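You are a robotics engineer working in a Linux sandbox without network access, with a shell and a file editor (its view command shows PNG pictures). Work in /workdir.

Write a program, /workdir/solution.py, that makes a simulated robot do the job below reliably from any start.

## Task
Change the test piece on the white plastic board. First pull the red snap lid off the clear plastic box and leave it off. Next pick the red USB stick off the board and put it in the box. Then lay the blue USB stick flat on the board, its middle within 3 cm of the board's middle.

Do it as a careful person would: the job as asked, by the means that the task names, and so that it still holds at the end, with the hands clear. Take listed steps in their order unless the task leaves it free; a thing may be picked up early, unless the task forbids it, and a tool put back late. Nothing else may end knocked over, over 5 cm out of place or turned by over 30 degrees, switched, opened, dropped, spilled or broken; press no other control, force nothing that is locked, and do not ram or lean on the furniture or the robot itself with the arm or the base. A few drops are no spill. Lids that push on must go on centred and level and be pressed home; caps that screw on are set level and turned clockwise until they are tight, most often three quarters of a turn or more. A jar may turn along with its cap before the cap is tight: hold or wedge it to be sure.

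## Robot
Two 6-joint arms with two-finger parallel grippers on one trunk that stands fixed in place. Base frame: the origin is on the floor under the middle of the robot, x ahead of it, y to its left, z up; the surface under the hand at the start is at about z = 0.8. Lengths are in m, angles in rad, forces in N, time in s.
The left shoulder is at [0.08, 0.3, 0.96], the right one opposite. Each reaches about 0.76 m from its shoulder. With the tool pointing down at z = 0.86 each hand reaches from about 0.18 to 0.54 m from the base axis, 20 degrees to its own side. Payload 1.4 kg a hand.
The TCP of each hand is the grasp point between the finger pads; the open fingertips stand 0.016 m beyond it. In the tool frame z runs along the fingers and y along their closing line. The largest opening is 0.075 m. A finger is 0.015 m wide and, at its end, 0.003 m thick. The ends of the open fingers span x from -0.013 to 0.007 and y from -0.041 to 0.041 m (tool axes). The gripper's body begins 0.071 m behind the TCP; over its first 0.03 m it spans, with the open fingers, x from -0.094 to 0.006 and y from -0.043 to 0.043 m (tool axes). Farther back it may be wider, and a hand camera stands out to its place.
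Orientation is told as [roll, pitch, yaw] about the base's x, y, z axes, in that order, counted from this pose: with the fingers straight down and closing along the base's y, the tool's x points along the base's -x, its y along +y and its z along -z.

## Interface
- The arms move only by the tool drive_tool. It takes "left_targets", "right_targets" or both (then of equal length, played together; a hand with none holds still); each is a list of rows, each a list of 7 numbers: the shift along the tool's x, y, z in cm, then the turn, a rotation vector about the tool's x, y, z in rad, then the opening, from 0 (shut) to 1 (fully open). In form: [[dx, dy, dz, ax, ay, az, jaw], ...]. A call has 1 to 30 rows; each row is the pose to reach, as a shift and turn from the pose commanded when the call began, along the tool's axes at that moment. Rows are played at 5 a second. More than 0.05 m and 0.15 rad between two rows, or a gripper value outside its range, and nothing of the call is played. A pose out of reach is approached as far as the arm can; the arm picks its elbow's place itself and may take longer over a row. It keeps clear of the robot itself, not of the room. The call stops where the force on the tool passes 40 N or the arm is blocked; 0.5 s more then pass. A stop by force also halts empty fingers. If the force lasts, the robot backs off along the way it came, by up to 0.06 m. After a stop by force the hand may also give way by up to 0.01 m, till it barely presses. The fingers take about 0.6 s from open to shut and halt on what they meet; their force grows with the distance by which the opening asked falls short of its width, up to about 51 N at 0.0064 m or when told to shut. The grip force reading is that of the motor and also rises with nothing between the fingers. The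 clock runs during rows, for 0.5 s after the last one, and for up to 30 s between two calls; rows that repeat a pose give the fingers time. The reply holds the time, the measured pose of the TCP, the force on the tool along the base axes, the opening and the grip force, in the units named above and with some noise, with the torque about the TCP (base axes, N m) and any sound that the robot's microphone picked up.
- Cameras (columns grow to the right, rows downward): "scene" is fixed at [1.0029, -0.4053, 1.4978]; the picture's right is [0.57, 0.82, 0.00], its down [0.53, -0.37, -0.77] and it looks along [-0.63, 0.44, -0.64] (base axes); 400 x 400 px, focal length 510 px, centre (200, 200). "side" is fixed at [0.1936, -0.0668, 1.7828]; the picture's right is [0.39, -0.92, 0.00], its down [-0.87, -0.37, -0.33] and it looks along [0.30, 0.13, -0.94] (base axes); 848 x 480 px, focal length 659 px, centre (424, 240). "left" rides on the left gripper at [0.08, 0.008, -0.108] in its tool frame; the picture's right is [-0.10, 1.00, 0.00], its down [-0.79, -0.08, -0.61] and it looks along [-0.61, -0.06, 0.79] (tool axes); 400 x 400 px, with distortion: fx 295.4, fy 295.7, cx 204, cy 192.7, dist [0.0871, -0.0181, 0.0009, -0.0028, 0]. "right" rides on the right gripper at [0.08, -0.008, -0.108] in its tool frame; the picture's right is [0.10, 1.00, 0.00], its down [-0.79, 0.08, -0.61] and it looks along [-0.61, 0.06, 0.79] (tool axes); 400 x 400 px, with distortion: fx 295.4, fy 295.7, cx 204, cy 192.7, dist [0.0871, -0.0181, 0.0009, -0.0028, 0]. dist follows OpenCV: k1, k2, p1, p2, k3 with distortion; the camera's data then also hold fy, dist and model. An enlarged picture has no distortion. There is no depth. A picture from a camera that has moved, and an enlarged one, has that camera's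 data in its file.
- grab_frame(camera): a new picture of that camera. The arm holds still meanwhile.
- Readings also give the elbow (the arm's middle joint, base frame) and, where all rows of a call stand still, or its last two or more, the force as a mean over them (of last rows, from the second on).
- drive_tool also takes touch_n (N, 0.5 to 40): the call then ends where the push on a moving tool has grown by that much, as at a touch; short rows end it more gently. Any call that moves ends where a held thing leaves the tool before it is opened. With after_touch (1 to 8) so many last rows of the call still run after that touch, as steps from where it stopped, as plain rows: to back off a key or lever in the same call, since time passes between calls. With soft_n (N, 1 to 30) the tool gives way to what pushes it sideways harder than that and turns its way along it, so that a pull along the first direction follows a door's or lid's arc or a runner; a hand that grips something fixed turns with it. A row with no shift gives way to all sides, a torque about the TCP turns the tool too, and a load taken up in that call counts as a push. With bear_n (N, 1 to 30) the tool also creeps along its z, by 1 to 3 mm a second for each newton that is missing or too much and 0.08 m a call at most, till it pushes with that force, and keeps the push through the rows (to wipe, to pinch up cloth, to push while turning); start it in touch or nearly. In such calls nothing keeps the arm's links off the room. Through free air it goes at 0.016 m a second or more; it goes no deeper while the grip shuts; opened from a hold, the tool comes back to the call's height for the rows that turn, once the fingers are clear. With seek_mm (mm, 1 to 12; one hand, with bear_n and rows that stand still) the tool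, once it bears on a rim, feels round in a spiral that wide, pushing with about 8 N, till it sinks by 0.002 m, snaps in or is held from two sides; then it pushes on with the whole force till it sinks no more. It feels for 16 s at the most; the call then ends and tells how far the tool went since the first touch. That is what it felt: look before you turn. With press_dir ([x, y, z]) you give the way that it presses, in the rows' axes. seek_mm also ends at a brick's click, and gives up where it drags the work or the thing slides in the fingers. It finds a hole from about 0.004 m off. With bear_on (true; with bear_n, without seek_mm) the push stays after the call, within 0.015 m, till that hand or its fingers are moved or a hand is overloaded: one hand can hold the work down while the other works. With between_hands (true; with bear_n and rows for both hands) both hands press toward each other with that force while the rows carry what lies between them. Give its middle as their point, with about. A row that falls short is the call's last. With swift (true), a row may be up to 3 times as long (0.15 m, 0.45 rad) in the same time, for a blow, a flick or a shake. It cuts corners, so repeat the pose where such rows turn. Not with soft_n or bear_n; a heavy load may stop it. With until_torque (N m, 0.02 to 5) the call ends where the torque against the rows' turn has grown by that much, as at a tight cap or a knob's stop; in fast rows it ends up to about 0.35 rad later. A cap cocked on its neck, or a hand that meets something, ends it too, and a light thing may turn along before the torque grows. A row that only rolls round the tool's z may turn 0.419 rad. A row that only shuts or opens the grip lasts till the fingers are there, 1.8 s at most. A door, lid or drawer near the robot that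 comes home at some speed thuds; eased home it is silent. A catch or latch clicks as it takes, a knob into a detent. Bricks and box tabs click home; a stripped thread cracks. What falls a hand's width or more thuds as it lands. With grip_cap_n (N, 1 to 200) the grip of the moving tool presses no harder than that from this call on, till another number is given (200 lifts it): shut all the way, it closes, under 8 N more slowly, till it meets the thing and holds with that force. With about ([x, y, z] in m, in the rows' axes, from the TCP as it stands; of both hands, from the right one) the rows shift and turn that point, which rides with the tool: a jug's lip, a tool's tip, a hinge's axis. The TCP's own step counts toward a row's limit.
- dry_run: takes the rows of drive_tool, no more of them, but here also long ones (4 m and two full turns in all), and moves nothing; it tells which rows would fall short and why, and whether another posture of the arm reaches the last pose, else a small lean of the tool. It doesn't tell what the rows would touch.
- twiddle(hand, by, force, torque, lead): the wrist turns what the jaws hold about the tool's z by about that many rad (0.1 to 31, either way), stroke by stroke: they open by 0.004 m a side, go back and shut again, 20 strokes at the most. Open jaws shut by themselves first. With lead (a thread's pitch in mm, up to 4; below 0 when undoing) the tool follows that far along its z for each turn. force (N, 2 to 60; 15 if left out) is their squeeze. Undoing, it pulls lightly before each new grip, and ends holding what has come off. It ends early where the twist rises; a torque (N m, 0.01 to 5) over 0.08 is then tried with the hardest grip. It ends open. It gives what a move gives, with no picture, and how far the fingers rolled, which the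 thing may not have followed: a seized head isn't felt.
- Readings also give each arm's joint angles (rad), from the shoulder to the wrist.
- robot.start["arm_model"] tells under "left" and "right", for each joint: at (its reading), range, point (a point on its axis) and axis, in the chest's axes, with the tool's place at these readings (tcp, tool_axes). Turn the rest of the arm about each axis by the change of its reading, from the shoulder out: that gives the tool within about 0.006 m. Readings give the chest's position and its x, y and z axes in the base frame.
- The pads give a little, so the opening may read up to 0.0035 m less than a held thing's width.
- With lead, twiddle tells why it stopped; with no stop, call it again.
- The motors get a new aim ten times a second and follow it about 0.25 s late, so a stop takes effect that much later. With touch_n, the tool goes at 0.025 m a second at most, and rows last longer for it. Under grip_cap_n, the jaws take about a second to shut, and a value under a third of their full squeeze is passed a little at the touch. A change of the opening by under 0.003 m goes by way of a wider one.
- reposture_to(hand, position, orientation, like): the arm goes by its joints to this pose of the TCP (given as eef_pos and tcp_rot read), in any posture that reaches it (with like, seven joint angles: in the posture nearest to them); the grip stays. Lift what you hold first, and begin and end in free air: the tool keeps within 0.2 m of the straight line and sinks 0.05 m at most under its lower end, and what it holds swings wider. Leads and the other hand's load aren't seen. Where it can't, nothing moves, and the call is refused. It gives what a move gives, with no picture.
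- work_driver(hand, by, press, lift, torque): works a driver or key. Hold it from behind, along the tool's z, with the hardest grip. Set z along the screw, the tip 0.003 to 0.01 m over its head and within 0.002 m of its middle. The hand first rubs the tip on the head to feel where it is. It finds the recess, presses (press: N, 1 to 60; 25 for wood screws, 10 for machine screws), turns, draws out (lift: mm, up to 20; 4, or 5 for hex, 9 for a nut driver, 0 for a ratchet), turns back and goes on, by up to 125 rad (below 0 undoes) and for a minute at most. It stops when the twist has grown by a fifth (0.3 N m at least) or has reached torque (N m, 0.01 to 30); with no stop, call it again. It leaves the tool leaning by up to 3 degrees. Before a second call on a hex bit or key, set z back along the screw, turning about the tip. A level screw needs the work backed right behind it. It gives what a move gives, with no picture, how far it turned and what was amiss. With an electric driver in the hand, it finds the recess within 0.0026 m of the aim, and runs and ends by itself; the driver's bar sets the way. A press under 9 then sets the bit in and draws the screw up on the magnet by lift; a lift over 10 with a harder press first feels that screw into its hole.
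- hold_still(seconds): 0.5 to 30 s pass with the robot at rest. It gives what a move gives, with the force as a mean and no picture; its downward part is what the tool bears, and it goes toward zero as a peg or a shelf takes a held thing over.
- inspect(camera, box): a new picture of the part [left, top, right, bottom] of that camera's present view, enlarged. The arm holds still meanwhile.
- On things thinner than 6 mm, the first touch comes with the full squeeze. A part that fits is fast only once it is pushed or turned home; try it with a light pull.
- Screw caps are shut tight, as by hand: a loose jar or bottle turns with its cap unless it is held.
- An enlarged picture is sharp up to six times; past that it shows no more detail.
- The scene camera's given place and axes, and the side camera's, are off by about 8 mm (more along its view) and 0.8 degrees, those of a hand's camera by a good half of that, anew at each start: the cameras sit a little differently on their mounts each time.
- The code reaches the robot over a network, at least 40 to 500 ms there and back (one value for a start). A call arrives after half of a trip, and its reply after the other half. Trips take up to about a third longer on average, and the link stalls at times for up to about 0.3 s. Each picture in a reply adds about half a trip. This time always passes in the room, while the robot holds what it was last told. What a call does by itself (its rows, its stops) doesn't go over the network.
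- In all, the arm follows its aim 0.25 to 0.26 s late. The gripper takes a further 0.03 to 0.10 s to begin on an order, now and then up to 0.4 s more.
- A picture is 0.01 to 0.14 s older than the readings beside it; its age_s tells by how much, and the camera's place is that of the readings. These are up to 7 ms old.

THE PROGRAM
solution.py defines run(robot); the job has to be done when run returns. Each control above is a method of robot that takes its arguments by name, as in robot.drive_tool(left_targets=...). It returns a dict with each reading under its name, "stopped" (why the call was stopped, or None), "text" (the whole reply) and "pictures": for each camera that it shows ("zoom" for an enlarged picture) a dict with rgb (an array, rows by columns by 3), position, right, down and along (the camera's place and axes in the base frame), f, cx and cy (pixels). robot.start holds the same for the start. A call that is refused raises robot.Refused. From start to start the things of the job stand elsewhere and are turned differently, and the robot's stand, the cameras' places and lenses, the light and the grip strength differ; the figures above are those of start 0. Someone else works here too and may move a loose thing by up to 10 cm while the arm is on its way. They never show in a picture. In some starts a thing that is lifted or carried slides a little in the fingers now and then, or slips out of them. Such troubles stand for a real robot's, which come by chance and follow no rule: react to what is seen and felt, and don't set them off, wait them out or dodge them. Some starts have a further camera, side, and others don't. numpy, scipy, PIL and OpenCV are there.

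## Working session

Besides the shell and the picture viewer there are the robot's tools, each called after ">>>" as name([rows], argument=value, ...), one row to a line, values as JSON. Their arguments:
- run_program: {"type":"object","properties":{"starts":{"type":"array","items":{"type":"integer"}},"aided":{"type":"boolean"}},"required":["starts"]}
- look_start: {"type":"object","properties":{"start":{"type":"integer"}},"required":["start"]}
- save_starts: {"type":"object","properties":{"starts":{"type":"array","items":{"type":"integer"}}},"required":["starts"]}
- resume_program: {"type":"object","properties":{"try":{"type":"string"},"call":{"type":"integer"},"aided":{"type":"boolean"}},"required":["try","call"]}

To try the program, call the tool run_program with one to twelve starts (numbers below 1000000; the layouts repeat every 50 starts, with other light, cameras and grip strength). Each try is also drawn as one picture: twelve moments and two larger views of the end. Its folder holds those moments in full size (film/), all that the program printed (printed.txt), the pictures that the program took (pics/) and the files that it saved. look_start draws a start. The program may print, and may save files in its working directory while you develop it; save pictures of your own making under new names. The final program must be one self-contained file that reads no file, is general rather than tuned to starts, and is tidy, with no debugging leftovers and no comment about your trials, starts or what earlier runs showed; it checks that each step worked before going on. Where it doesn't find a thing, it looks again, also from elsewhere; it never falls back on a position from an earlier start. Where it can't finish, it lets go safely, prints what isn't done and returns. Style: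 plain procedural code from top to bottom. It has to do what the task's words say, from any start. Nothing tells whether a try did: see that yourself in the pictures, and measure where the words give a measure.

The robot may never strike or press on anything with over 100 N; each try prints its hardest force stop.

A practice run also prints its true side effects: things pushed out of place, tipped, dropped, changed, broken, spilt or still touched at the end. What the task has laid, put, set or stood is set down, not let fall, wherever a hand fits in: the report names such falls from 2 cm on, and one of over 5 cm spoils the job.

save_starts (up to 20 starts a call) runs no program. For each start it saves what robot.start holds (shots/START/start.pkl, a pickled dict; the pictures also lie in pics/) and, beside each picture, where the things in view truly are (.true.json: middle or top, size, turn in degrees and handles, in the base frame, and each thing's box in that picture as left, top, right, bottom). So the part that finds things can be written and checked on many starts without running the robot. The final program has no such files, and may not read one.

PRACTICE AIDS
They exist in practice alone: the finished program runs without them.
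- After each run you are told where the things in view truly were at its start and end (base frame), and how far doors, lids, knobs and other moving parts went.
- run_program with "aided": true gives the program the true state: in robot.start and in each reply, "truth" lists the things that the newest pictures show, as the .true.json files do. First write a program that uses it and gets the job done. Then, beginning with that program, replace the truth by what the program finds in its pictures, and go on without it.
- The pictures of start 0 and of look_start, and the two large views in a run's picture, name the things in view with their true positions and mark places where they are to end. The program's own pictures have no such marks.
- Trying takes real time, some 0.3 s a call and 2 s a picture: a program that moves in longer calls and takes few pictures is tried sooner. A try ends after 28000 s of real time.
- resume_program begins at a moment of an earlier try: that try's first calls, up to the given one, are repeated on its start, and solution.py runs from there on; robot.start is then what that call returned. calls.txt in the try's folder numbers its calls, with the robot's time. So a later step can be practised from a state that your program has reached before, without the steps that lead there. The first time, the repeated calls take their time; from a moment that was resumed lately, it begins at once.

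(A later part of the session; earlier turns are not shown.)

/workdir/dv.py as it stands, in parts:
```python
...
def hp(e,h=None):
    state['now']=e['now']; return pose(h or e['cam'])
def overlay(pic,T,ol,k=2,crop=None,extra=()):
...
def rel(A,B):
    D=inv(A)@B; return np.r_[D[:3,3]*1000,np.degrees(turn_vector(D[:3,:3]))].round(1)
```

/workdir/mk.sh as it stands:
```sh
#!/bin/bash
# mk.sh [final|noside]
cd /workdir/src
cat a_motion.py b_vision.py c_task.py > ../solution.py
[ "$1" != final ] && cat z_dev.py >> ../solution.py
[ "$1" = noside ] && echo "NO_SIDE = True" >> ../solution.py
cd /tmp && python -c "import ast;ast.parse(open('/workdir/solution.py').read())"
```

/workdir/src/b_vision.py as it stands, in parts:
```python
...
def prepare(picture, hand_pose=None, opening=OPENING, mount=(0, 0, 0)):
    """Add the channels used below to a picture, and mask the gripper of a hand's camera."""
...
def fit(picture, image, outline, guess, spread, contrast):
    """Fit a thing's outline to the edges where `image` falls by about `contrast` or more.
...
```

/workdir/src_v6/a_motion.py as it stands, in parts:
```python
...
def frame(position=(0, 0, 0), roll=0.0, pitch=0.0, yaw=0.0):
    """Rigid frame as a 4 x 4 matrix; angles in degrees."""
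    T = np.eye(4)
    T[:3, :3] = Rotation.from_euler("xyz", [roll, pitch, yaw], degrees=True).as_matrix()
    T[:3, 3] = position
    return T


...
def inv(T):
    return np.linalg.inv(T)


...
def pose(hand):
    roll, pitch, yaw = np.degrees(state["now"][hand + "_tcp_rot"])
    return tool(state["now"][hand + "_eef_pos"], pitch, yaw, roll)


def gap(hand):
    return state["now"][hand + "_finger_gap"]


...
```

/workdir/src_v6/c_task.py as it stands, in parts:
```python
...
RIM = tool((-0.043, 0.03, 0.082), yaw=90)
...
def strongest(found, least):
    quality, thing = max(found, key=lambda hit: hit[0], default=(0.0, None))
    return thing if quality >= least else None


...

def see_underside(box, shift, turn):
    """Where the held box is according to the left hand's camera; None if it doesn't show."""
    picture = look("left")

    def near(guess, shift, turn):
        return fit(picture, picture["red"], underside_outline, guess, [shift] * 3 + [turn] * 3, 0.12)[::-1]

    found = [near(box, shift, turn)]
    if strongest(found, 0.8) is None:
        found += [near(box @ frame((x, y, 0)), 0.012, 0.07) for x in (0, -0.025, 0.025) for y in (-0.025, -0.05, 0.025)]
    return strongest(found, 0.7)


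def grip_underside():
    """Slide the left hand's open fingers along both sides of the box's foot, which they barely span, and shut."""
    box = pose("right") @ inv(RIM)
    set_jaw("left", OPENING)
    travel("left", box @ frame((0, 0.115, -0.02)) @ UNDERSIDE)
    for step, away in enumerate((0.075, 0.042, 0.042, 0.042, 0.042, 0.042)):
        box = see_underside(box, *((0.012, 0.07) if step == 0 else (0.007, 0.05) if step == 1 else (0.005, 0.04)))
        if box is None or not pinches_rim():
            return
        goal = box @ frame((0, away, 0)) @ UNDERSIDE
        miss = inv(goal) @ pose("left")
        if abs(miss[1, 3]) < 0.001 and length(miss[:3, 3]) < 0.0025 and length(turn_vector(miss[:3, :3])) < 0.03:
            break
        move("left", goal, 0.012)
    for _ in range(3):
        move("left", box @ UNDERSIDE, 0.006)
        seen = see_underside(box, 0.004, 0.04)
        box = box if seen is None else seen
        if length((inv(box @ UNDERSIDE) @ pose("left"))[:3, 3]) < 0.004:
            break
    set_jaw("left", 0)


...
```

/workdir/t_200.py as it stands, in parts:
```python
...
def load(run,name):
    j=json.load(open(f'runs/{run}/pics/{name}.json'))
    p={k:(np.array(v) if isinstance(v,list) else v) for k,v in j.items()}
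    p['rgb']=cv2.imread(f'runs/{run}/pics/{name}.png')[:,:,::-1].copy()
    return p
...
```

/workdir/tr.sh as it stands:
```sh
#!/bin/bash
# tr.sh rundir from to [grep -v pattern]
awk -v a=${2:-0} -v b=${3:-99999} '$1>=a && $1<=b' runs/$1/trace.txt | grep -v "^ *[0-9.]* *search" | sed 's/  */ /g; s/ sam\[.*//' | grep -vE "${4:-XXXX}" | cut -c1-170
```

```bash
cd /workdir && for d in runs/039_* runs/042_*; do t=$d/trace.txt; echo "$(basename $d) lift=$(grep -c '>lift_closed' $t) under=$(grep -c '>grip_underside' $t) pull=$(grep -c '>pull_lid' $t) picks=$(grep -c '>pick' $t) got=$(grep -c ' pick =' $t) putfail=$(grep -c 'put_in_box = False' $t) fallen=$(grep -c '>fallen_box' $t) free=$(grep -c '>free_stick' $t) unsee=$(grep -c 'underside None' $t)"; done; ./tr.sh 042_start241 25 140 "find_board|sticks|find_open" | grep -v "pic " | head -60
```

```text
039_start213 lift=1 under=1 pull=1 picks=2 got=2 putfail=0 fallen=2 free=0 unsee=0
039_start214 lift=1 under=1 pull=1 picks=3 got=3 putfail=0 fallen=0 free=0 unsee=0
039_start215 lift=1 under=1 pull=1 picks=4 got=4 putfail=0 fallen=0 free=0 unsee=0
039_start216 lift=1 under=1 pull=1 picks=4 got=4 putfail=0 fallen=2 free=1 unsee=0
039_start217 lift=1 under=1 pull=1 picks=3 got=3 putfail=0 fallen=0 free=0 unsee=0
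039_start218 lift=1 under=1 pull=1 picks=4 got=4 putfail=0 fallen=0 free=0 unsee=0
039_start219 lift=1 under=1 pull=1 picks=5 got=5 putfail=0 fallen=0 free=0 unsee=0
039_start220 lift=1 under=1 pull=1 picks=5 got=4 putfail=0 fallen=0 free=0 unsee=0
039_start400 lift=1 under=1 pull=1 picks=4 got=4 putfail=0 fallen=0 free=0 unsee=0
039_start408 lift=1 under=1 pull=1 picks=3 got=3 putfail=0 fallen=0 free=0 unsee=0
039_start412 lift=1 under=1 pull=1 picks=4 got=4 putfail=0 fallen=0 free=0 unsee=0
039_start435 lift=1 under=1 pull=1 picks=9 got=3 putfail=0 fallen=0 free=0 unsee=0
042_start233 lift=1 under=1 pull=1 picks=4 got=4 putfail=0 fallen=0 free=0 unsee=0
042_start234 lift=1 under=1 pull=1 picks=4 got=4 putfail=0 fallen=0 free=0 unsee=0
042_start235 lift=1 under=1 pull=1 picks=4 got=4 putfail=0 fallen=0 free=0 unsee=0
042_start236 lift=1 under=1 pull=1 picks=3 got=3 putfail=0 fallen=0 free=0 unsee=0
042_start237 lift=1 under=1 pull=1 picks=5 got=5 putfail=0 fallen=0 free=0 unsee=0
042_start238 lift=1 under=1 pull=1 picks=4 got=4 putfail=0 fallen=0 free=0 unsee=0
042_start239 lift=1 under=1 pull=1 picks=4 got=4 putfail=0 fallen=0 free=0 unsee=0
042_start240 lift=1 under=1 pull=1 picks=3 got=3 putfail=0 fallen=0 free=0 unsee=0
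042_start241 lift=1 under=1 pull=1 picks=2 got=2 putfail=0 fallen=0 free=0 unsee=0
042_start242 lift=1 under=1 pull=1 picks=4 got=4 putfail=0 fallen=0 free=0 unsee=0
042_start243 lift=1 under=2 pull=1 picks=2 got=2 putfail=0 fallen=0 free=0 unsee=1
042_start244 lift=1 under=1 pull=1 picks=5 got=5 putfail=0 fallen=0 free=0 unsee=0
 53.5 find_workplace = True
 53.5 >take_lid_off
 53.5 >lift_closed_box
 61.3 gap right 0.04 call 23 <0.264 -0.546 0.990 h4 t5> ['lift_closed_box', 'set_jaw']
 61.3 >approach right <0.503 -0.222 0.800 h-0 t0> [[0 0.060] [0 0.025]]
 79.6 approach = [<0.495 -0.228 0.792 h-1 t3> <0.456 -0.196 0.876 h-72 t3>]
 89.7 lower right <0.456 -0.196 0.876 h-72 t3> 0.008 0.025 0.006 = 0.001
 91.5 gap right 0.011 call 42 <0.462 -0.197 0.877 h5 t1> ['lift_closed_box', 'set_jaw']
 99.6 >grip_underside
 106.6 underside [ 9.7 109.9 -12.9 -0.3 -0.1 -3.3] q=0.90
 110.1 underside [ 1.2 77. 1.5 -0.2 -1.4 -0.6] q=0.95
 113.5 underside [-2.3 47.8 6.9 1.2 0.8 1.1] q=0.94
 115.8 underside [ -4.6 43.7 -12.7 0.8 0.8 0.1] q=0.94
 118.3 underside [-1.3 41.3 -7.8 0. 0.8 -0.6] q=0.95
 120.6 underside [-1. 39.9 -0.1 -0.2 -0. -0.3] q=0.95
 124.7 underside [ 3.7 32.1 2.3 1.8 0.2 1.5] q=0.64
 129.6 underside [ 0.5 -17. -0.1 0.2 0.4 -0. ] q=0.98
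 133.0 underside [ -1.6 -16.1 -3.9 -0.2 0.4 -1.2] q=1.00
 136.1 gap left 0.072 call 65 <0.423 0.012 0.939 h-86 t78> ['grip_underside', 'set_jaw']
 136.1 >pull_lid
 138.5 !! 67 ['take_lid_off', 'open_box', 'pull_lid'] None heard: pop
 139.9 pull_lid = True
 139.9 >lay_lid_aside
```

```bash
cd /workdir && n=0; m=0; for d in shots/*; do if ls $d/pics | grep -q side; then n=$((n+1)); else m=$((m+1)); echo -n "$d "; fi; done; echo "with side $n, without $m"; for d in runs/039_* runs/041_* runs/042_*; do ls $d/pics | grep -q side || echo "no side: $d"; done; ./mk.sh noside; tail -1 solution.py
```

```text
with side 80, without 0
NO_SIDE = True
```

>>> run_program(starts=[245,246,247,248,249,401,402,403,404,405,406,407])

```text
start 245: the program ran to its end; ended at 497 s after 331 calls; force stops 0; side effects: none; picture: runs/043_start245/film.png
truly, at the start (base frame, m): sample box middle [0.498, -0.22, 0.83], turned -90.0 degrees; usb stick middle [0.454, 0.076, 0.817], turned -154.0 degrees; usb stick middle [0.347, -0.278, 0.804], turned -90.0 degrees; white plastic board middle [0.504, 0.134, 0.806], turned -154.0 degrees; lid middle [0.498, -0.22, 0.859], turned -90.0 degrees; camera target plate middle [0.321, 0.198, 0.813], turned -155.0 degrees; usb stick middle [0.688, -0.4, 0.804], turned -94.0 degrees; usb stick middle [0.693, -0.505, 0.804], turned -87.0 degrees; usb stick middle [0.743, -0.405, 0.804], turned -85.0 degrees; dowel pin middle [0.764, -0.261, 0.829], turned -90.0 degrees; dowel pin middle [0.764, -0.209, 0.829], turned -90.0 degrees; pin stand middle [0.79, -0.235, 0.809], turned -90.0 degrees; usb stick middle [0.748, -0.5, 0.804], turned -96.0 degrees; red test lead middle [0.795, 0.194, 0.803]; usb stick middle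 [0.798, -0.4, 0.804], turned -102.0 degrees; dowel pin middle [0.816, -0.261, 0.829], turned -90.0 degrees
truly, at the end (base frame, m): sample box middle [0.491, -0.227, 0.83], turned -93.0 degrees; usb stick middle [0.49, -0.214, 0.808], turned -93.0 degrees; usb stick middle [0.502, 0.134, 0.817], turned 90.0 degrees; white plastic board middle [0.504, 0.134, 0.806], turned -154.0 degrees; lid middle [0.44, -0.505, 0.813], turned -106.0 degrees; camera target plate middle [0.322, 0.198, 0.813], turned -155.0 degrees
86.2 ['open_box', 'pull_lid'] None heard: pop
Done.
time 491.0 calls 331 pics 36 {'left': array([-1., -3., 11.]), 'right': array([-8.,  7., -0.])}

start 246: the program ran to its end; ended at 605 s after 376 calls; force stops 0; side effects: none; picture: runs/043_start246/film.png
truly, at the start (base frame, m): sample box middle [0.55, -0.161, 0.83], turned -90.0 degrees; usb stick middle [0.43, 0.201, 0.817], turned 146.0 degrees; usb stick middle [0.467, -0.139, 0.804], turned -90.0 degrees; white plastic board middle [0.505, 0.186, 0.806], turned 146.0 degrees; camera target plate middle [0.471, 0.376, 0.813], turned 145.0 degrees; lid middle [0.55, -0.161, 0.859], turned -90.0 degrees; usb stick middle [0.74, -0.341, 0.804], turned -94.0 degrees; dowel pin middle [0.764, -0.261, 0.829], turned -90.0 degrees; dowel pin middle [0.764, -0.209, 0.829], turned -90.0 degrees; usb stick middle [0.745, -0.446, 0.804], turned -87.0 degrees; pin stand middle [0.79, -0.235, 0.809], turned -90.0 degrees; usb stick middle [0.795, -0.346, 0.804], turned -85.0 degrees; red test lead middle [0.795, 0.194, 0.803]; dowel pin middle [0.816, -0.261, 0.829], turned -90.0 degrees; dowel pin middle [0.816, -0.209, 0.829], turned -90.0 degrees; usb stick middle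 [0.8, -0.441, 0.804], turned -96.0 degrees
truly, at the end (base frame, m): sample box middle [0.56, -0.169, 0.83], turned -92.0 degrees; usb stick middle [0.574, -0.163, 0.808], turned -91.0 degrees; usb stick middle [0.507, 0.175, 0.817], turned 89.0 degrees; white plastic board middle [0.505, 0.186, 0.806], turned 146.0 degrees; lid middle [0.429, -0.409, 0.813], turned -109.0 degrees; camera target plate middle [0.471, 0.376, 0.813], turned 145.0 degrees
84.2 ['open_box', 'pull_lid'] None heard: pop
Done.
time 600.4 calls 376 pics 35 {'left': array([-3.,  3.,  8.]), 'right': array([-3., -1.,  1.])}

start 247: the program ran to its end; ended at 421 s after 326 calls; force stops 0; side effects: none; picture: runs/043_start247/film.png
truly, at the start (base frame, m): sample box middle [0.557, -0.22, 0.83], turned -90.0 degrees; usb stick middle [0.376, 0.171, 0.817], turned 109.0 degrees; usb stick middle [0.372, -0.184, 0.804], turned -90.0 degrees; white plastic board middle [0.427, 0.115, 0.806], turned 109.0 degrees; camera target plate middle [0.513, 0.288, 0.813], turned 108.0 degrees; lid middle [0.557, -0.22, 0.859], turned -90.0 degrees; dowel pin middle [0.714, -0.261, 0.829], turned -90.0 degrees; dowel pin middle [0.714, -0.209, 0.829], turned -90.0 degrees; pin stand middle [0.74, -0.235, 0.809], turned -90.0 degrees; usb stick middle [0.747, -0.4, 0.804], turned -94.0 degrees; red test lead middle [0.745, 0.194, 0.803]; dowel pin middle [0.766, -0.261, 0.829], turned -90.0 degrees; dowel pin middle [0.766, -0.209, 0.829], turned -90.0 degrees; usb stick middle [0.752, -0.505, 0.804], turned -87.0 degrees; usb stick middle [0.802, -0.405, 0.804], turned -85.0 degrees
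truly, at the end (base frame, m): sample box middle [0.541, -0.227, 0.83], turned -88.0 degrees; usb stick middle [0.546, -0.223, 0.808], turned -88.0 degrees; usb stick middle [0.429, 0.107, 0.817], turned -148.0 degrees; white plastic board middle [0.427, 0.115, 0.806], turned 109.0 degrees; lid middle [0.414, -0.484, 0.813], turned -108.0 degrees; camera target plate middle [0.513, 0.288, 0.813], turned 108.0 degrees
truly, parts that move: bench scale tare button slides from 0 (shut) to 2 (open) mm: -0 at the start, -0 to -0 on the way, -0 at the end
75.0 ['open_box', 'pull_lid'] None heard: pop
Done.
time 416.2 calls 326 pics 33 {'left': array([-3., -0., -3.]), 'right': array([ 2., -3.,  6.])}

start 248: the program ran to its end; ended at 491 s after 381 calls; force stops 0; side effects: none; picture: runs/043_start248/film.png
truly, at the start (base frame, m): sample box middle [0.5, -0.12, 0.83], turned -90.0 degrees; usb stick middle [0.461, 0.124, 0.817], turned -99.0 degrees; usb stick middle [0.342, -0.116, 0.804], turned -90.0 degrees; white plastic board middle [0.443, 0.198, 0.806], turned -99.0 degrees; lid middle [0.5, -0.12, 0.859], turned -90.0 degrees; camera target plate middle [0.285, 0.086, 0.813], turned -100.0 degrees; usb stick middle [0.69, -0.3, 0.804], turned -94.0 degrees; dowel pin middle [0.664, -0.161, 0.829], turned -90.0 degrees; red test lead middle [0.695, 0.294, 0.803]; dowel pin middle [0.664, -0.109, 0.829], turned -90.0 degrees; pin stand middle [0.69, -0.135, 0.809], turned -90.0 degrees; dowel pin middle [0.716, -0.161, 0.829], turned -90.0 degrees; crimp pin middle [0.704, 0.094, 0.803], turned -59.0 degrees; dowel pin middle [0.716, -0.109, 0.829], turned -90.0 degrees; crimp pin middle [0.765, 0.496, 0.803], turned 68.0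 degrees
truly, at the end (base frame, m): sample box middle [0.496, -0.126, 0.83], turned -91.0 degrees; usb stick middle [0.497, -0.126, 0.808], turned 91.0 degrees; usb stick middle [0.442, 0.199, 0.817], turned -89.0 degrees; white plastic board middle [0.443, 0.198, 0.806], turned -99.0 degrees; lid middle [0.416, -0.385, 0.813], turned -107.0 degrees
truly, parts that move: bench scale tare button slides from 0 (shut) to 2 (open) mm: -0 at the start, -0 to -0 on the way, -0 at the end
73.8 ['open_box', 'pull_lid'] None heard: pop
Done.
time 485.4 calls 381 pics 37 {'left': array([ 7., -0., -2.]), 'right': array([-5.,  1.,  2.])}

start 249: the program ran to its end; ended at 558 s after 359 calls; force stops 0; side effects: none; picture: runs/043_start249/film.png
truly, at the start (base frame, m): sample box middle [0.485, -0.22, 0.83], turned -90.0 degrees; usb stick middle [0.417, 0.142, 0.817], turned 143.0 degrees; usb stick middle [0.316, -0.222, 0.804], turned -90.0 degrees; white plastic board middle [0.491, 0.124, 0.806], turned 143.0 degrees; camera target plate middle [0.466, 0.316, 0.813], turned 142.0 degrees; lid middle [0.485, -0.22, 0.859], turned -90.0 degrees; usb stick middle [0.675, -0.4, 0.804], turned -94.0 degrees; usb stick middle [0.73, -0.405, 0.804], turned -85.0 degrees; usb stick middle [0.68, -0.505, 0.804], turned -87.0 degrees; dowel pin middle [0.764, -0.261, 0.829], turned -90.0 degrees; dowel pin middle [0.764, -0.209, 0.829], turned -90.0 degrees; usb stick middle [0.735, -0.5, 0.804], turned -96.0 degrees; pin stand middle [0.79, -0.235, 0.809], turned -90.0 degrees; usb stick middle [0.785, -0.4, 0.804], turned -102.0 degrees; red test lead middle [0.795, 0.194, 0.803]; dowel pin middle [0.816, -0.261, 0.829], turned -90.0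 degrees
truly, at the end (base frame, m): sample box middle [0.484, -0.222, 0.83], turned -92.0 degrees; usb stick middle [0.483, -0.212, 0.808], turned -92.0 degrees; usb stick middle [0.501, 0.125, 0.817], turned -58.0 degrees; white plastic board middle [0.491, 0.124, 0.806], turned 143.0 degrees; lid middle [0.43, -0.51, 0.813], turned -109.0 degrees; camera target plate middle [0.466, 0.316, 0.813], turned 142.0 degrees
88.5 ['open_box', 'pull_lid'] None heard: pop
Done.
time 550.0 calls 359 pics 40 {'left': array([2., 2., 8.]), 'right': array([12.,  3., -4.])}

start 401: the program ran to its end; ended at 545 s after 387 calls; force stops 0; side effects: none; picture: runs/043_start401/film.png
truly, at the start (base frame, m): sample box middle [0.49, -0.17, 0.83], turned -90.0 degrees; usb stick middle [0.376, 0.198, 0.817], turned 178.0 degrees; usb stick middle [0.283, -0.218, 0.804], turned -90.0 degrees; white plastic board middle [0.447, 0.226, 0.806], turned 178.0 degrees; camera target plate middle [0.316, 0.368, 0.813], turned 177.0 degrees; lid middle [0.49, -0.17, 0.859], turned -90.0 degrees; dowel pin middle [0.664, -0.211, 0.829], turned -90.0 degrees; usb stick middle [0.68, -0.35, 0.804], turned -94.0 degrees; dowel pin middle [0.664, -0.159, 0.829], turned -90.0 degrees; red test lead middle [0.695, 0.244, 0.803]; pin stand middle [0.69, -0.185, 0.809], turned -90.0 degrees; dowel pin middle [0.716, -0.211, 0.829], turned -90.0 degrees; dowel pin middle [0.716, -0.159, 0.829], turned -90.0 degrees; usb stick middle [0.735, -0.355, 0.804], turned -85.0 degrees; usb stick middle [0.74, -0.45, 0.804], turned -96.0 degrees; crimp pin middle [0.704, 0.044, 0.803], turned -59.0 degrees
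truly, at the end (base frame, m): sample box middle [0.494, -0.177, 0.83], turned -91.0 degrees; usb stick middle [0.492, -0.164, 0.808], turned -94.0 degrees; usb stick middle [0.449, 0.229, 0.817], turned -92.0 degrees; white plastic board middle [0.447, 0.226, 0.806], turned 178.0 degrees; lid middle [0.41, -0.448, 0.813], turned -110.0 degrees; camera target plate middle [0.316, 0.368, 0.813], turned 177.0 degrees; bench scale tare button middle [0.639, -0.705, 0.819], slid to -0.0 (shut 0.0, open 0.002)
truly, parts that move: bench scale tare button slides from 0 (shut) to 2 (open) mm: -0 at the start, -0 to -0 on the way, -0 at the end
73.5 ['open_box', 'pull_lid'] None heard: pop
Done.
time 540.1 calls 387 pics 39 {'left': array([ 4., -2., -5.]), 'right': array([-3.,  3.,  1.])}

start 402: the program ran to its end; ended at 434 s after 343 calls; force stops 0; side effects: none; picture: runs/043_start402/film.png
truly, at the start (base frame, m): sample box middle [0.406, -0.17, 0.83], turned -90.0 degrees; usb stick middle [0.509, 0.165, 0.817], turned -16.0 degrees; usb stick middle [0.221, -0.205, 0.804], turned -90.0 degrees; white plastic board middle [0.433, 0.156, 0.806], turned -16.0 degrees; lid middle [0.406, -0.17, 0.859], turned -90.0 degrees; usb stick middle [0.596, -0.35, 0.804], turned -94.0 degrees; usb stick middle [0.601, -0.455, 0.804], turned -87.0 degrees; usb stick middle [0.651, -0.355, 0.804], turned -85.0 degrees; dowel pin middle [0.664, -0.211, 0.829], turned -90.0 degrees; dowel pin middle [0.664, -0.159, 0.829], turned -90.0 degrees; usb stick middle [0.656, -0.45, 0.804], turned -96.0 degrees; red test lead middle [0.695, 0.244, 0.803]; camera target plate middle [0.525, -0.014, 0.813], turned -17.0 degrees; usb stick middle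 [0.706, -0.35, 0.804], turned -102.0 degrees; pin stand middle [0.69, -0.185, 0.809], turned -90.0 degrees; dowel pin middle [0.716, -0.211, 0.829], turned -90.0 degrees
truly, at the end (base frame, m): sample box middle [0.413, -0.169, 0.83], turned -90.0 degrees; usb stick middle [0.415, -0.176, 0.808], turned 90.0 degrees; usb stick middle [0.444, 0.153, 0.817], turned -92.0 degrees; white plastic board middle [0.433, 0.156, 0.806], turned -16.0 degrees; lid middle [0.39, -0.447, 0.813], turned -105.0 degrees; usb stick middle [0.601, -0.455, 0.804], turned -87.0 degrees; usb stick middle [0.596, -0.35, 0.804], turned -94.0 degrees; usb stick middle [0.656, -0.45, 0.804], turned -96.0 degrees
truly, parts that move: bench scale tare button slides from 0 (shut) to 2 (open) mm: -0 at the start, -0 to -0 on the way, -0 at the end
72.7 ['open_box', 'pull_lid'] None heard: pop
Done.
time 427.0 calls 343 pics 39 {'left': array([-2.,  1., -0.]), 'right': array([-5., -2.,  7.])}

start 403: the program ran to its end; ended at 537 s after 409 calls; force stops 0; side effects: none; picture: runs/043_start403/film.png
truly, at the start (base frame, m): sample box middle [0.468, -0.17, 0.83], turned -90.0 degrees; usb stick middle [0.385, 0.232, 0.817], turned 101.0 degrees; usb stick middle [0.358, -0.241, 0.804], turned -90.0 degrees; white plastic board middle [0.428, 0.169, 0.806], turned 101.0 degrees; lid middle [0.468, -0.17, 0.859], turned -90.0 degrees; camera target plate middle [0.536, 0.329, 0.813], turned 100.0 degrees; usb stick middle [0.658, -0.35, 0.804], turned -94.0 degrees; usb stick middle [0.663, -0.455, 0.804], turned -87.0 degrees; usb stick middle [0.713, -0.355, 0.804], turned -85.0 degrees; dowel pin middle [0.714, -0.211, 0.829], turned -90.0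 degrees; dowel pin middle [0.714, -0.159, 0.829], turned -90.0 degrees; red test lead middle [0.745, 0.244, 0.803]; usb stick middle [0.718, -0.45, 0.804], turned -96.0 degrees; pin stand middle [0.74, -0.185, 0.809], turned -90.0 degrees; usb stick middle [0.768, -0.35, 0.804], turned -102.0 degrees; dowel pin middle [0.766, -0.211, 0.829], turned -90.0 degrees
truly, at the end (base frame, m): sample box middle [0.486, -0.168, 0.83], turned -88.0 degrees; usb stick middle [0.49, -0.159, 0.808], turned -89.0 degrees; usb stick middle [0.429, 0.157, 0.817], turned 91.0 degrees; white plastic board middle [0.428, 0.169, 0.806], turned 101.0 degrees; lid middle [0.411, -0.424, 0.813], turned -107.0 degrees; camera target plate middle [0.536, 0.329, 0.813], turned 100.0 degrees; usb stick middle [0.663, -0.455, 0.804], turned -87.0 degrees
109.4 ['open_box', 'pull_lid'] None heard: pop
Done.
time 531.2 calls 409 pics 47 {'left': array([-2.,  3., -4.]), 'right': array([-6., -6.,  2.])}

start 404: the program ran to its end; ended at 494 s after 384 calls; force stops 0; side effects: none; picture: runs/043_start404/film.png
truly, at the start (base frame, m): sample box middle [0.45, -0.23, 0.83], turned -90.0 degrees; usb stick middle [0.42, 0.115, 0.817], turned 3.0 degrees; usb stick middle [0.327, -0.177, 0.804], turned -90.0 degrees; white plastic board middle [0.352, 0.081, 0.806], turned 3.0 degrees; lid middle [0.45, -0.23, 0.859], turned -90.0 degrees; red test lead middle [0.695, 0.244, 0.803]; camera target plate middle [0.495, -0.049, 0.813], turned 2.0 degrees; usb stick middle [0.64, -0.41, 0.804], turned -94.0 degrees; dowel pin middle [0.664, -0.211, 0.829], turned -90.0 degrees; dowel pin middle [0.664, -0.159, 0.829], turned -90.0 degrees; crimp pin middle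 [0.765, 0.446, 0.803], turned 68.0 degrees; crimp pin middle [0.704, 0.044, 0.803], turned -59.0 degrees; pin stand middle [0.69, -0.185, 0.809], turned -90.0 degrees; usb stick middle [0.645, -0.515, 0.804], turned -87.0 degrees; usb stick middle [0.695, -0.415, 0.804], turned -85.0 degrees; dowel pin middle [0.716, -0.211, 0.829], turned -90.0 degrees
truly, at the end (base frame, m): sample box middle [0.444, -0.234, 0.83], turned -92.0 degrees; usb stick middle [0.441, -0.231, 0.808], turned 86.0 degrees; usb stick middle [0.347, 0.078, 0.817], turned 90.0 degrees; white plastic board middle [0.352, 0.081, 0.806], turned 3.0 degrees; lid middle [0.413, -0.47, 0.813], turned -108.0 degrees; usb stick middle [0.645, -0.515, 0.804], turned -87.0 degrees; bench scale tare button middle [0.639, -0.705, 0.819], slid to -0.0 (shut 0.0, open 0.002); usb stick middle [0.64, -0.41, 0.804], turned -94.0 degrees
truly, parts that move: bench scale tare button slides from 0 (shut) to 2 (open) mm: -0 at the start, -0 to -0 on the way, -0 at the end
72.0 ['open_box', 'pull_lid'] None heard: pop
Done.
time 489.1 calls 384 pics 40 {'left': array([-1., -3.,  3.]), 'right': array([-2., -2.,  1.])}

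start 405: the program ran to its end; ended at 533 s after 410 calls; force stops 0; side effects: none; picture: runs/043_start405/film.png
truly, at the start (base frame, m): sample box middle [0.5, -0.105, 0.83], turned -90.0 degrees; usb stick middle [0.339, 0.202, 0.817], turned 178.0 degrees; usb stick middle [0.384, -0.138, 0.804], turned -90.0 degrees; white plastic board middle [0.41, 0.23, 0.806], turned 178.0 degrees; camera target plate middle [0.278, 0.372, 0.813], turned 177.0 degrees; lid middle [0.5, -0.105, 0.859], turned -90.0 degrees; usb stick middle [0.69, -0.285, 0.804], turned -94.0 degrees; usb stick middle [0.695, -0.39, 0.804], turned -87.0 degrees; dowel pin middle [0.714, -0.211, 0.829], turned -90.0 degrees; dowel pin middle [0.714, -0.159, 0.829], turned -90.0 degrees; usb stick middle [0.745, -0.29, 0.804], turned -85.0 degrees; red test lead middle [0.745, 0.244, 0.803]; pin stand middle [0.74, -0.185, 0.809], turned -90.0 degrees; usb stick middle [0.75, -0.385, 0.804], turned -96.0 degrees; dowel pin middle [0.766, -0.211, 0.829], turned -90.0 degrees; dowel pin middle [0.766, -0.159, 0.829], turned -90.0 degrees
truly, at the end (base frame, m): sample box middle [0.514, -0.103, 0.83], turned -87.0 degrees; usb stick middle [0.523, -0.1, 0.808], turned -86.0 degrees; usb stick middle [0.41, 0.227, 0.817], turned -95.0 degrees; white plastic board middle [0.41, 0.23, 0.806], turned 178.0 degrees; camera target plate middle [0.278, 0.372, 0.813], turned 177.0 degrees; lid middle [0.401, -0.361, 0.813], turned -114.0 degrees
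69.2 ['open_box', 'pull_lid'] None heard: pop
380.8 LOST right 0.0185 ['rise', 'move', 'follow'] <0.390 -0.129 0.910 h95 t24>
381.7 ['move', 'follow'] stopped in row 2 (right hand):
Done.
time 526.5 calls 410 pics 43 {'left': array([ 2.,  6., -2.]), 'right': array([ 3., -1., -6.])}

start 406: the program ran to its end; ended at 519 s after 398 calls; force stops 0; side effects: none; picture: runs/043_start406/film.png
truly, at the start (base frame, m): sample box middle [0.422, -0.17, 0.83], turned -90.0 degrees; usb stick middle [0.405, 0.102, 0.817], turned -150.0 degrees; usb stick middle [0.354, -0.229, 0.804], turned -90.0 degrees; white plastic board middle [0.451, 0.163, 0.806], turned -150.0 degrees; lid middle [0.422, -0.17, 0.859], turned -90.0 degrees; camera target plate middle [0.265, 0.215, 0.813], turned -151.0 degrees; usb stick middle [0.612, -0.35, 0.804], turned -94.0 degrees; usb stick middle [0.667, -0.355, 0.804], turned -85.0 degrees; usb stick middle [0.672, -0.45, 0.804], turned -96.0 degrees; dowel pin middle [0.714, -0.211, 0.829], turned -90.0 degrees; usb stick middle [0.722, -0.35, 0.804], turned -102.0 degrees; dowel pin middle [0.714, -0.159, 0.829], turned -90.0 degrees; red test lead middle [0.745, 0.244, 0.803]; pin stand middle [0.74, -0.185, 0.809], turned -90.0 degrees; dowel pin middle [0.766, -0.211, 0.829], turned -90.0 degrees; dowel pin middle [0.766, -0.159, 0.829], turned -90.0 degrees
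truly, at the end (base frame, m): sample box middle [0.444, -0.17, 0.83], turned -92.0 degrees; usb stick middle [0.447, -0.161, 0.808], turned -93.0 degrees; usb stick middle [0.452, 0.167, 0.817], turned 90.0 degrees; white plastic board middle [0.451, 0.163, 0.806], turned -150.0 degrees; lid middle [0.417, -0.428, 0.813], turned -107.0 degrees; camera target plate middle [0.265, 0.215, 0.813], turned -151.0 degrees; usb stick middle [0.617, -0.455, 0.804], turned -87.0 degrees; usb stick middle [0.612, -0.35, 0.804], turned -94.0 degrees
83.6 ['open_box', 'pull_lid'] None heard: pop
Done.
time 515.7 calls 398 pics 42 {'left': array([-4.,  2.,  7.]), 'right': array([2., 2., 2.])}

start 407: the program ran to its end; ended at 508 s after 387 calls; force stops 0; side effects: none; picture: runs/043_start407/film.png
truly, at the start (base frame, m): sample box middle [0.489, -0.17, 0.83], turned -90.0 degrees; usb stick middle [0.418, 0.203, 0.817], turned 88.0 degrees; usb stick middle [0.35, -0.116, 0.804], turned -90.0 degrees; white plastic board middle [0.446, 0.132, 0.806], turned 88.0 degrees; lid middle [0.489, -0.17, 0.859], turned -90.0 degrees; camera target plate middle [0.587, 0.264, 0.813], turned 88.0 degrees; usb stick middle [0.679, -0.35, 0.804], turned -94.0 degrees; usb stick middle [0.684, -0.455, 0.804], turned -87.0 degrees; usb stick middle [0.734, -0.355, 0.804], turned -85.0 degrees; usb stick middle [0.739, -0.45, 0.804], turned -96.0 degrees; red test lead middle [0.795, 0.244, 0.803]; pin stand middle [0.79, -0.185, 0.809], turned -90.0 degrees
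truly, at the end (base frame, m): sample box middle [0.5, -0.17, 0.83], turned -90.0 degrees; usb stick middle [0.5, -0.159, 0.808], turned -91.0 degrees; usb stick middle [0.445, 0.131, 0.817], turned -88.0 degrees; white plastic board middle [0.446, 0.132, 0.806], turned 89.0 degrees; lid middle [0.444, -0.453, 0.813], turned -110.0 degrees
77.7 ['open_box', 'pull_lid'] None heard: pop
Done.
time 502.7 calls 387 pics 38 {'left': array([  5.,  -1., -10.]), 'right': array([ 3.,  3., -2.])}
```

```bash
cd /workdir && for d in runs/043_*; do t=$d/trace.txt; echo -n "$(basename $d | sed 's/.*start//'):l$(grep -c '>lift_closed' $t)u$(grep -c '>grip_underside' $t)p$(grep -c '>pick' $t)/$(grep -c ' pick =' $t)f$(grep -c '>fallen_box' $t) "; done; echo; for r in 043_start403 042_start243; do echo == $r; grep -E "underside|withdraw|gap left|pull_lid" runs/$r/trace.txt | sed 's/  */ /g' | awk '$1<112' | cut -c1-110 | head -26; done
```

```text
245:l1u1p3/3f0 246:l1u1p4/4f0 247:l1u1p3/3f0 248:l1u1p4/4f0 249:l1u1p4/3f0 401:l1u1p4/4f0 402:l1u1p3/3f0 403:l1u2p4/4f0 404:l1u1p4/4f0 405:l1u1p5/4f0 406:l1u1p4/4f0 407:l1u1p4/4f0 
== 043_start403
 54.6 >grip_underside
 60.7 underside [ 1.1 140.2 -17. 4.7 -4.6 1.7] q=0.92
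 63.6 underside [-1.5 79.9 10.4 -0.4 -1.7 0.2] q=0.96
 66.1 underside [-2.4 44.1 2.4 -0.2 1.1 -0.3] q=0.95
 67.4 underside [-2. 38.1 -1.7 1. 1.3 -0.1] q=0.94
 69.0 underside [-3.7 38.7 -0.5 0.4 0.2 -0.3] q=0.95
 70.3 underside [ 0.9 43.2 -1. 0.1 -0.1 0.1] q=0.94
 73.5 underside [ 0.7 19.2 0.6 1.1 -0.3 1.1] q=0.98
 77.0 underside [ 0.9 -5.1 -2.5 -0.7 0.1 -0. ] q=1.00
 78.4 underside [-2.5 -8.5 -9.4 0.5 1.5 -0.8] q=1.00
 80.8 gap left 0.0 call 58 <0.421 0.004 0.920 h-96 t80> ['grip_underside', 'set_jaw']
 80.8 >withdraw_left
 82.5 gap left 0.075 call 59 <0.422 0.004 0.919 h-95 t80> ['withdraw_left', 'set_jaw']
 87.0 >grip_underside
 89.2 underside [ -8.2 140.5 -11. 3.1 -3.3 0.4] q=0.88
 92.0 underside [ 6.4 85.2 4.4 -0.4 -1.2 1.1] q=0.94
 94.4 underside [-1.6 43.2 0.9 0.7 1.1 0.5] q=0.95
 95.6 underside [-3.3 36.4 -4.1 1.5 1.6 -0.5] q=0.95
 96.8 underside [-0.8 40.4 3.2 -0.5 -0.8 0. ] q=0.92
 98.0 underside [-0.6 40.9 -1. -0.1 0.1 -0.5] q=0.92
 101.0 underside [ 5. 31.4 -0.1 1.8 -0.2 1.3] q=0.97
 103.8 underside [ -0.4 -16.8 2.9 -1.1 -0.1 -0.5] q=0.97
 105.9 underside [ -0.3 -12.9 -2. 0.3 0.4 -0.6] q=1.00
 107.7 gap left 0.072 call 81 <0.430 -0.001 0.920 h-93 t81> ['grip_underside', 'set_jaw']
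 107.7 >pull_lid
 109.4 !! 83 ['take_lid_off', 'open_box', 'pull_lid'] None heard: pop
== 042_start243
 63.4 >grip_underside
 69.7 underside None q=0.68
 69.7 >withdraw_left
 77.0 >grip_underside
 80.4 underside [ 19.5 114.4 -22.1 -0.3 -6.9 -1.8] q=0.71
 84.7 underside [-0.9 75.5 5. -1.2 -2.4 -1.3] q=0.95
 87.3 underside [-2.8 46.6 5.6 0.4 0.9 1.2] q=0.95
 88.9 underside [-6.9 37. -0.8 0.6 1. -0.8] q=0.97
 90.5 underside [ 1.5 42. -1.2 0.1 0.3 0.4] q=0.97
 92.1 underside [ 0.2 42.2 -1. -0.4 -0. 0.2] q=0.97
 95.8 underside [-0. 11.9 1.4 2. 0.1 0.6] q=0.90
 98.4 underside [0.6 2.6 1.1 3. 0. 0.3] q=0.79
 101.4 underside [-1. -0.2 1.6 -0.1 -0. 0.5] q=0.93
 103.4 gap left 0.0722 call 66 <0.422 0.024 0.941 h-86 t80> ['grip_underside', 'set_jaw']
 103.4 >pull_lid
 105.3 !! 68 ['take_lid_off', 'open_box', 'pull_lid'] None heard: pop
 106.4 pull_lid = True
```

```bash
cd /workdir && cat > t_un.py <<'EOF'
from dv import *
import glob,re
R=[]
for f in sorted(glob.glob('runs/0[234]*/trace.txt')):
    L=open(f).read().split('\n')
    for i,l in enumerate(L):
        if '>grip_underside' in l:
            u=next((x for x in L[i+1:i+12] if ' underside ' in x),None)
            if u: R.append((float(u.split('q=')[1]),'None' in u,f.split('/')[1]))
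R.sort(); print(len(R),R[:12])
L=pickle.load(open('runs/042_start243/log.pkl','rb'))
E=[e for e in L if 'underside' in e['tag']][:2]
ims=[]
for e in E:
    H=hp(e); pic=prepare(e['pic'],H,gap('left'),np.median(e['mounts']['left'],0))
    box=pose('right')@inv(RIM)
    f=[fit(pic,pic['red'],underside_outline,box@frame((x,y,0)),[0.012]*3+[0.07]*3,0.12) for x in (0,-0.025,0.025) for y in (0,-0.025,-0.05,0.025)]
    print([round(q,2) for T,q in f])
    T=max(f,key=lambda h:h[1])[0]; print(rel(box,T))
    ims.append(overlay(pic,T,underside_outline,k=1.5))
cv2.imwrite('v/a.png',np.hstack(ims))
EOF
python t_un.py
```

```text
112 [(0.2, False, '023_start105'), (0.29, False, '030_start155'), (0.31, False, '030_start155'), (0.34, False, '020_start105'), (0.35, False, '023_start105'), (0.49, True, '029_start154'), (0.56, False, '028_start162'), (0.58, False, '023_start120'), (0.67, False, '020_start120'), (0.68, False, '028_start158'), (0.68, False, '039_start435'), (0.68, True, '042_start243')]
[0.61, 0.59, 0.59, 0.61, 0.61, 0.6, 0.29, 0.62, 0.59, 0.75, 0.47, 0.72]
[-6.3  0.6  4.1  0.4  6.5  1.5]
[0.75, 0.75, 0.33, 0.71, 0.71, 0.77, 0.4, 0.75, 0.73, 0.77, 0.29, 0.71]
[-7.7  1.7  3.6  0.1  6.8  1.6]
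```

View /workdir/v/a.png

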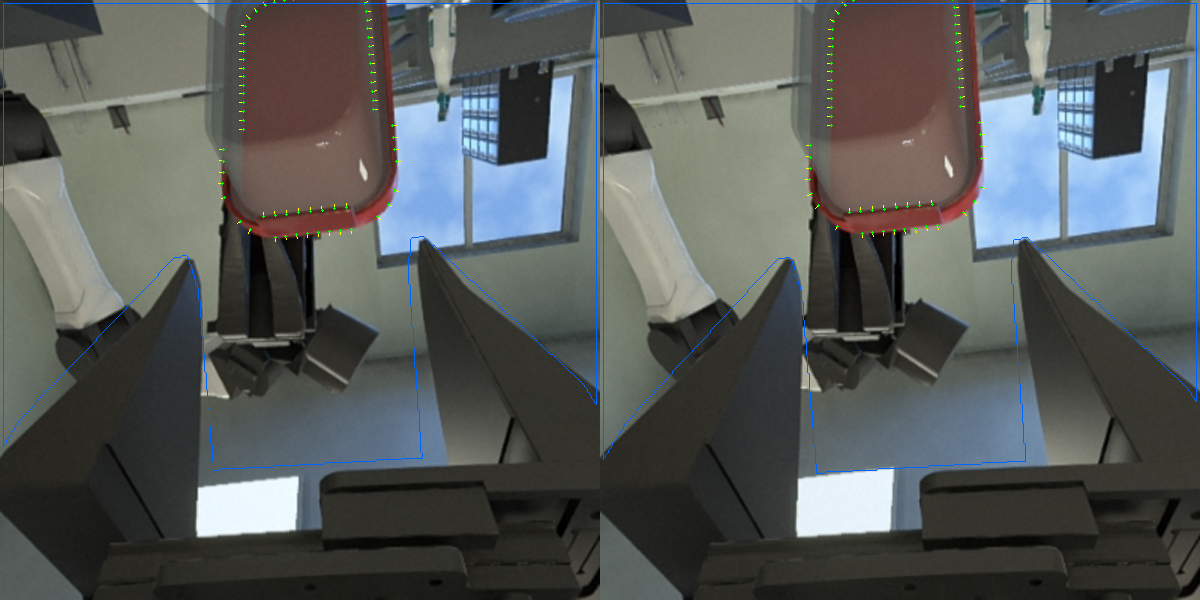

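```bash
cd /workdir && python - <<'EOF'
def edit(p,*pairs):
    s=open(p).read()
    for a,b in pairs:
        assert s.count(a)==1,(s.count(a),a)
        s=s.replace(a,b)
    open(p,'w').write(s)
edit('src/c_task.py',
('def see_underside(box, shift, turn):','def see_underside(box, shift, turn, least=0.7):'),
('''(-0.025, -0.05, 0.025)]
    return strongest(found, 0.7)''','''(-0.025, -0.05, 0.025)]
    return strongest(found, least)'''),
('''    for step, away in enumerate((0.075, 0.042, 0.042, 0.042, 0.042, 0.042)):
        box = see_underside(box, *((0.012, 0.07) if step == 0 else (0.007, 0.05) if step == 1 else (0.005, 0.04)))
''','''    looks = [(0.075, 0.012, 0.07, 0.55), (0.042, 0.007, 0.05, 0.7)] + [(0.042, 0.005, 0.04, 0.7)] * 4
    for away, shift, turn, least in looks:
        box = see_underside(box, shift, turn, least)
'''))
EOF
./mk.sh final && awk 'length>120{print FNR}' solution.py && cp solution.py final_v7.py && rm -rf src_v7 && cp -r src src_v7; diff final_v6.py final_v7.py
```

```text
960c960
< def see_underside(box, shift, turn):
---
> def see_underside(box, shift, turn, least=0.7):
970c970
<     return strongest(found, 0.7)
---
>     return strongest(found, least)
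978,979c978,980
<     for step, away in enumerate((0.075, 0.042, 0.042, 0.042, 0.042, 0.042)):
<         box = see_underside(box, *((0.012, 0.07) if step == 0 else (0.007, 0.05) if step == 1 else (0.005, 0.04)))
---
>     looks = [(0.075, 0.012, 0.07, 0.55), (0.042, 0.007, 0.05, 0.7)] + [(0.042, 0.005, 0.04, 0.7)] * 4
>     for away, shift, turn, least in looks:
>         box = see_underside(box, shift, turn, least)
```

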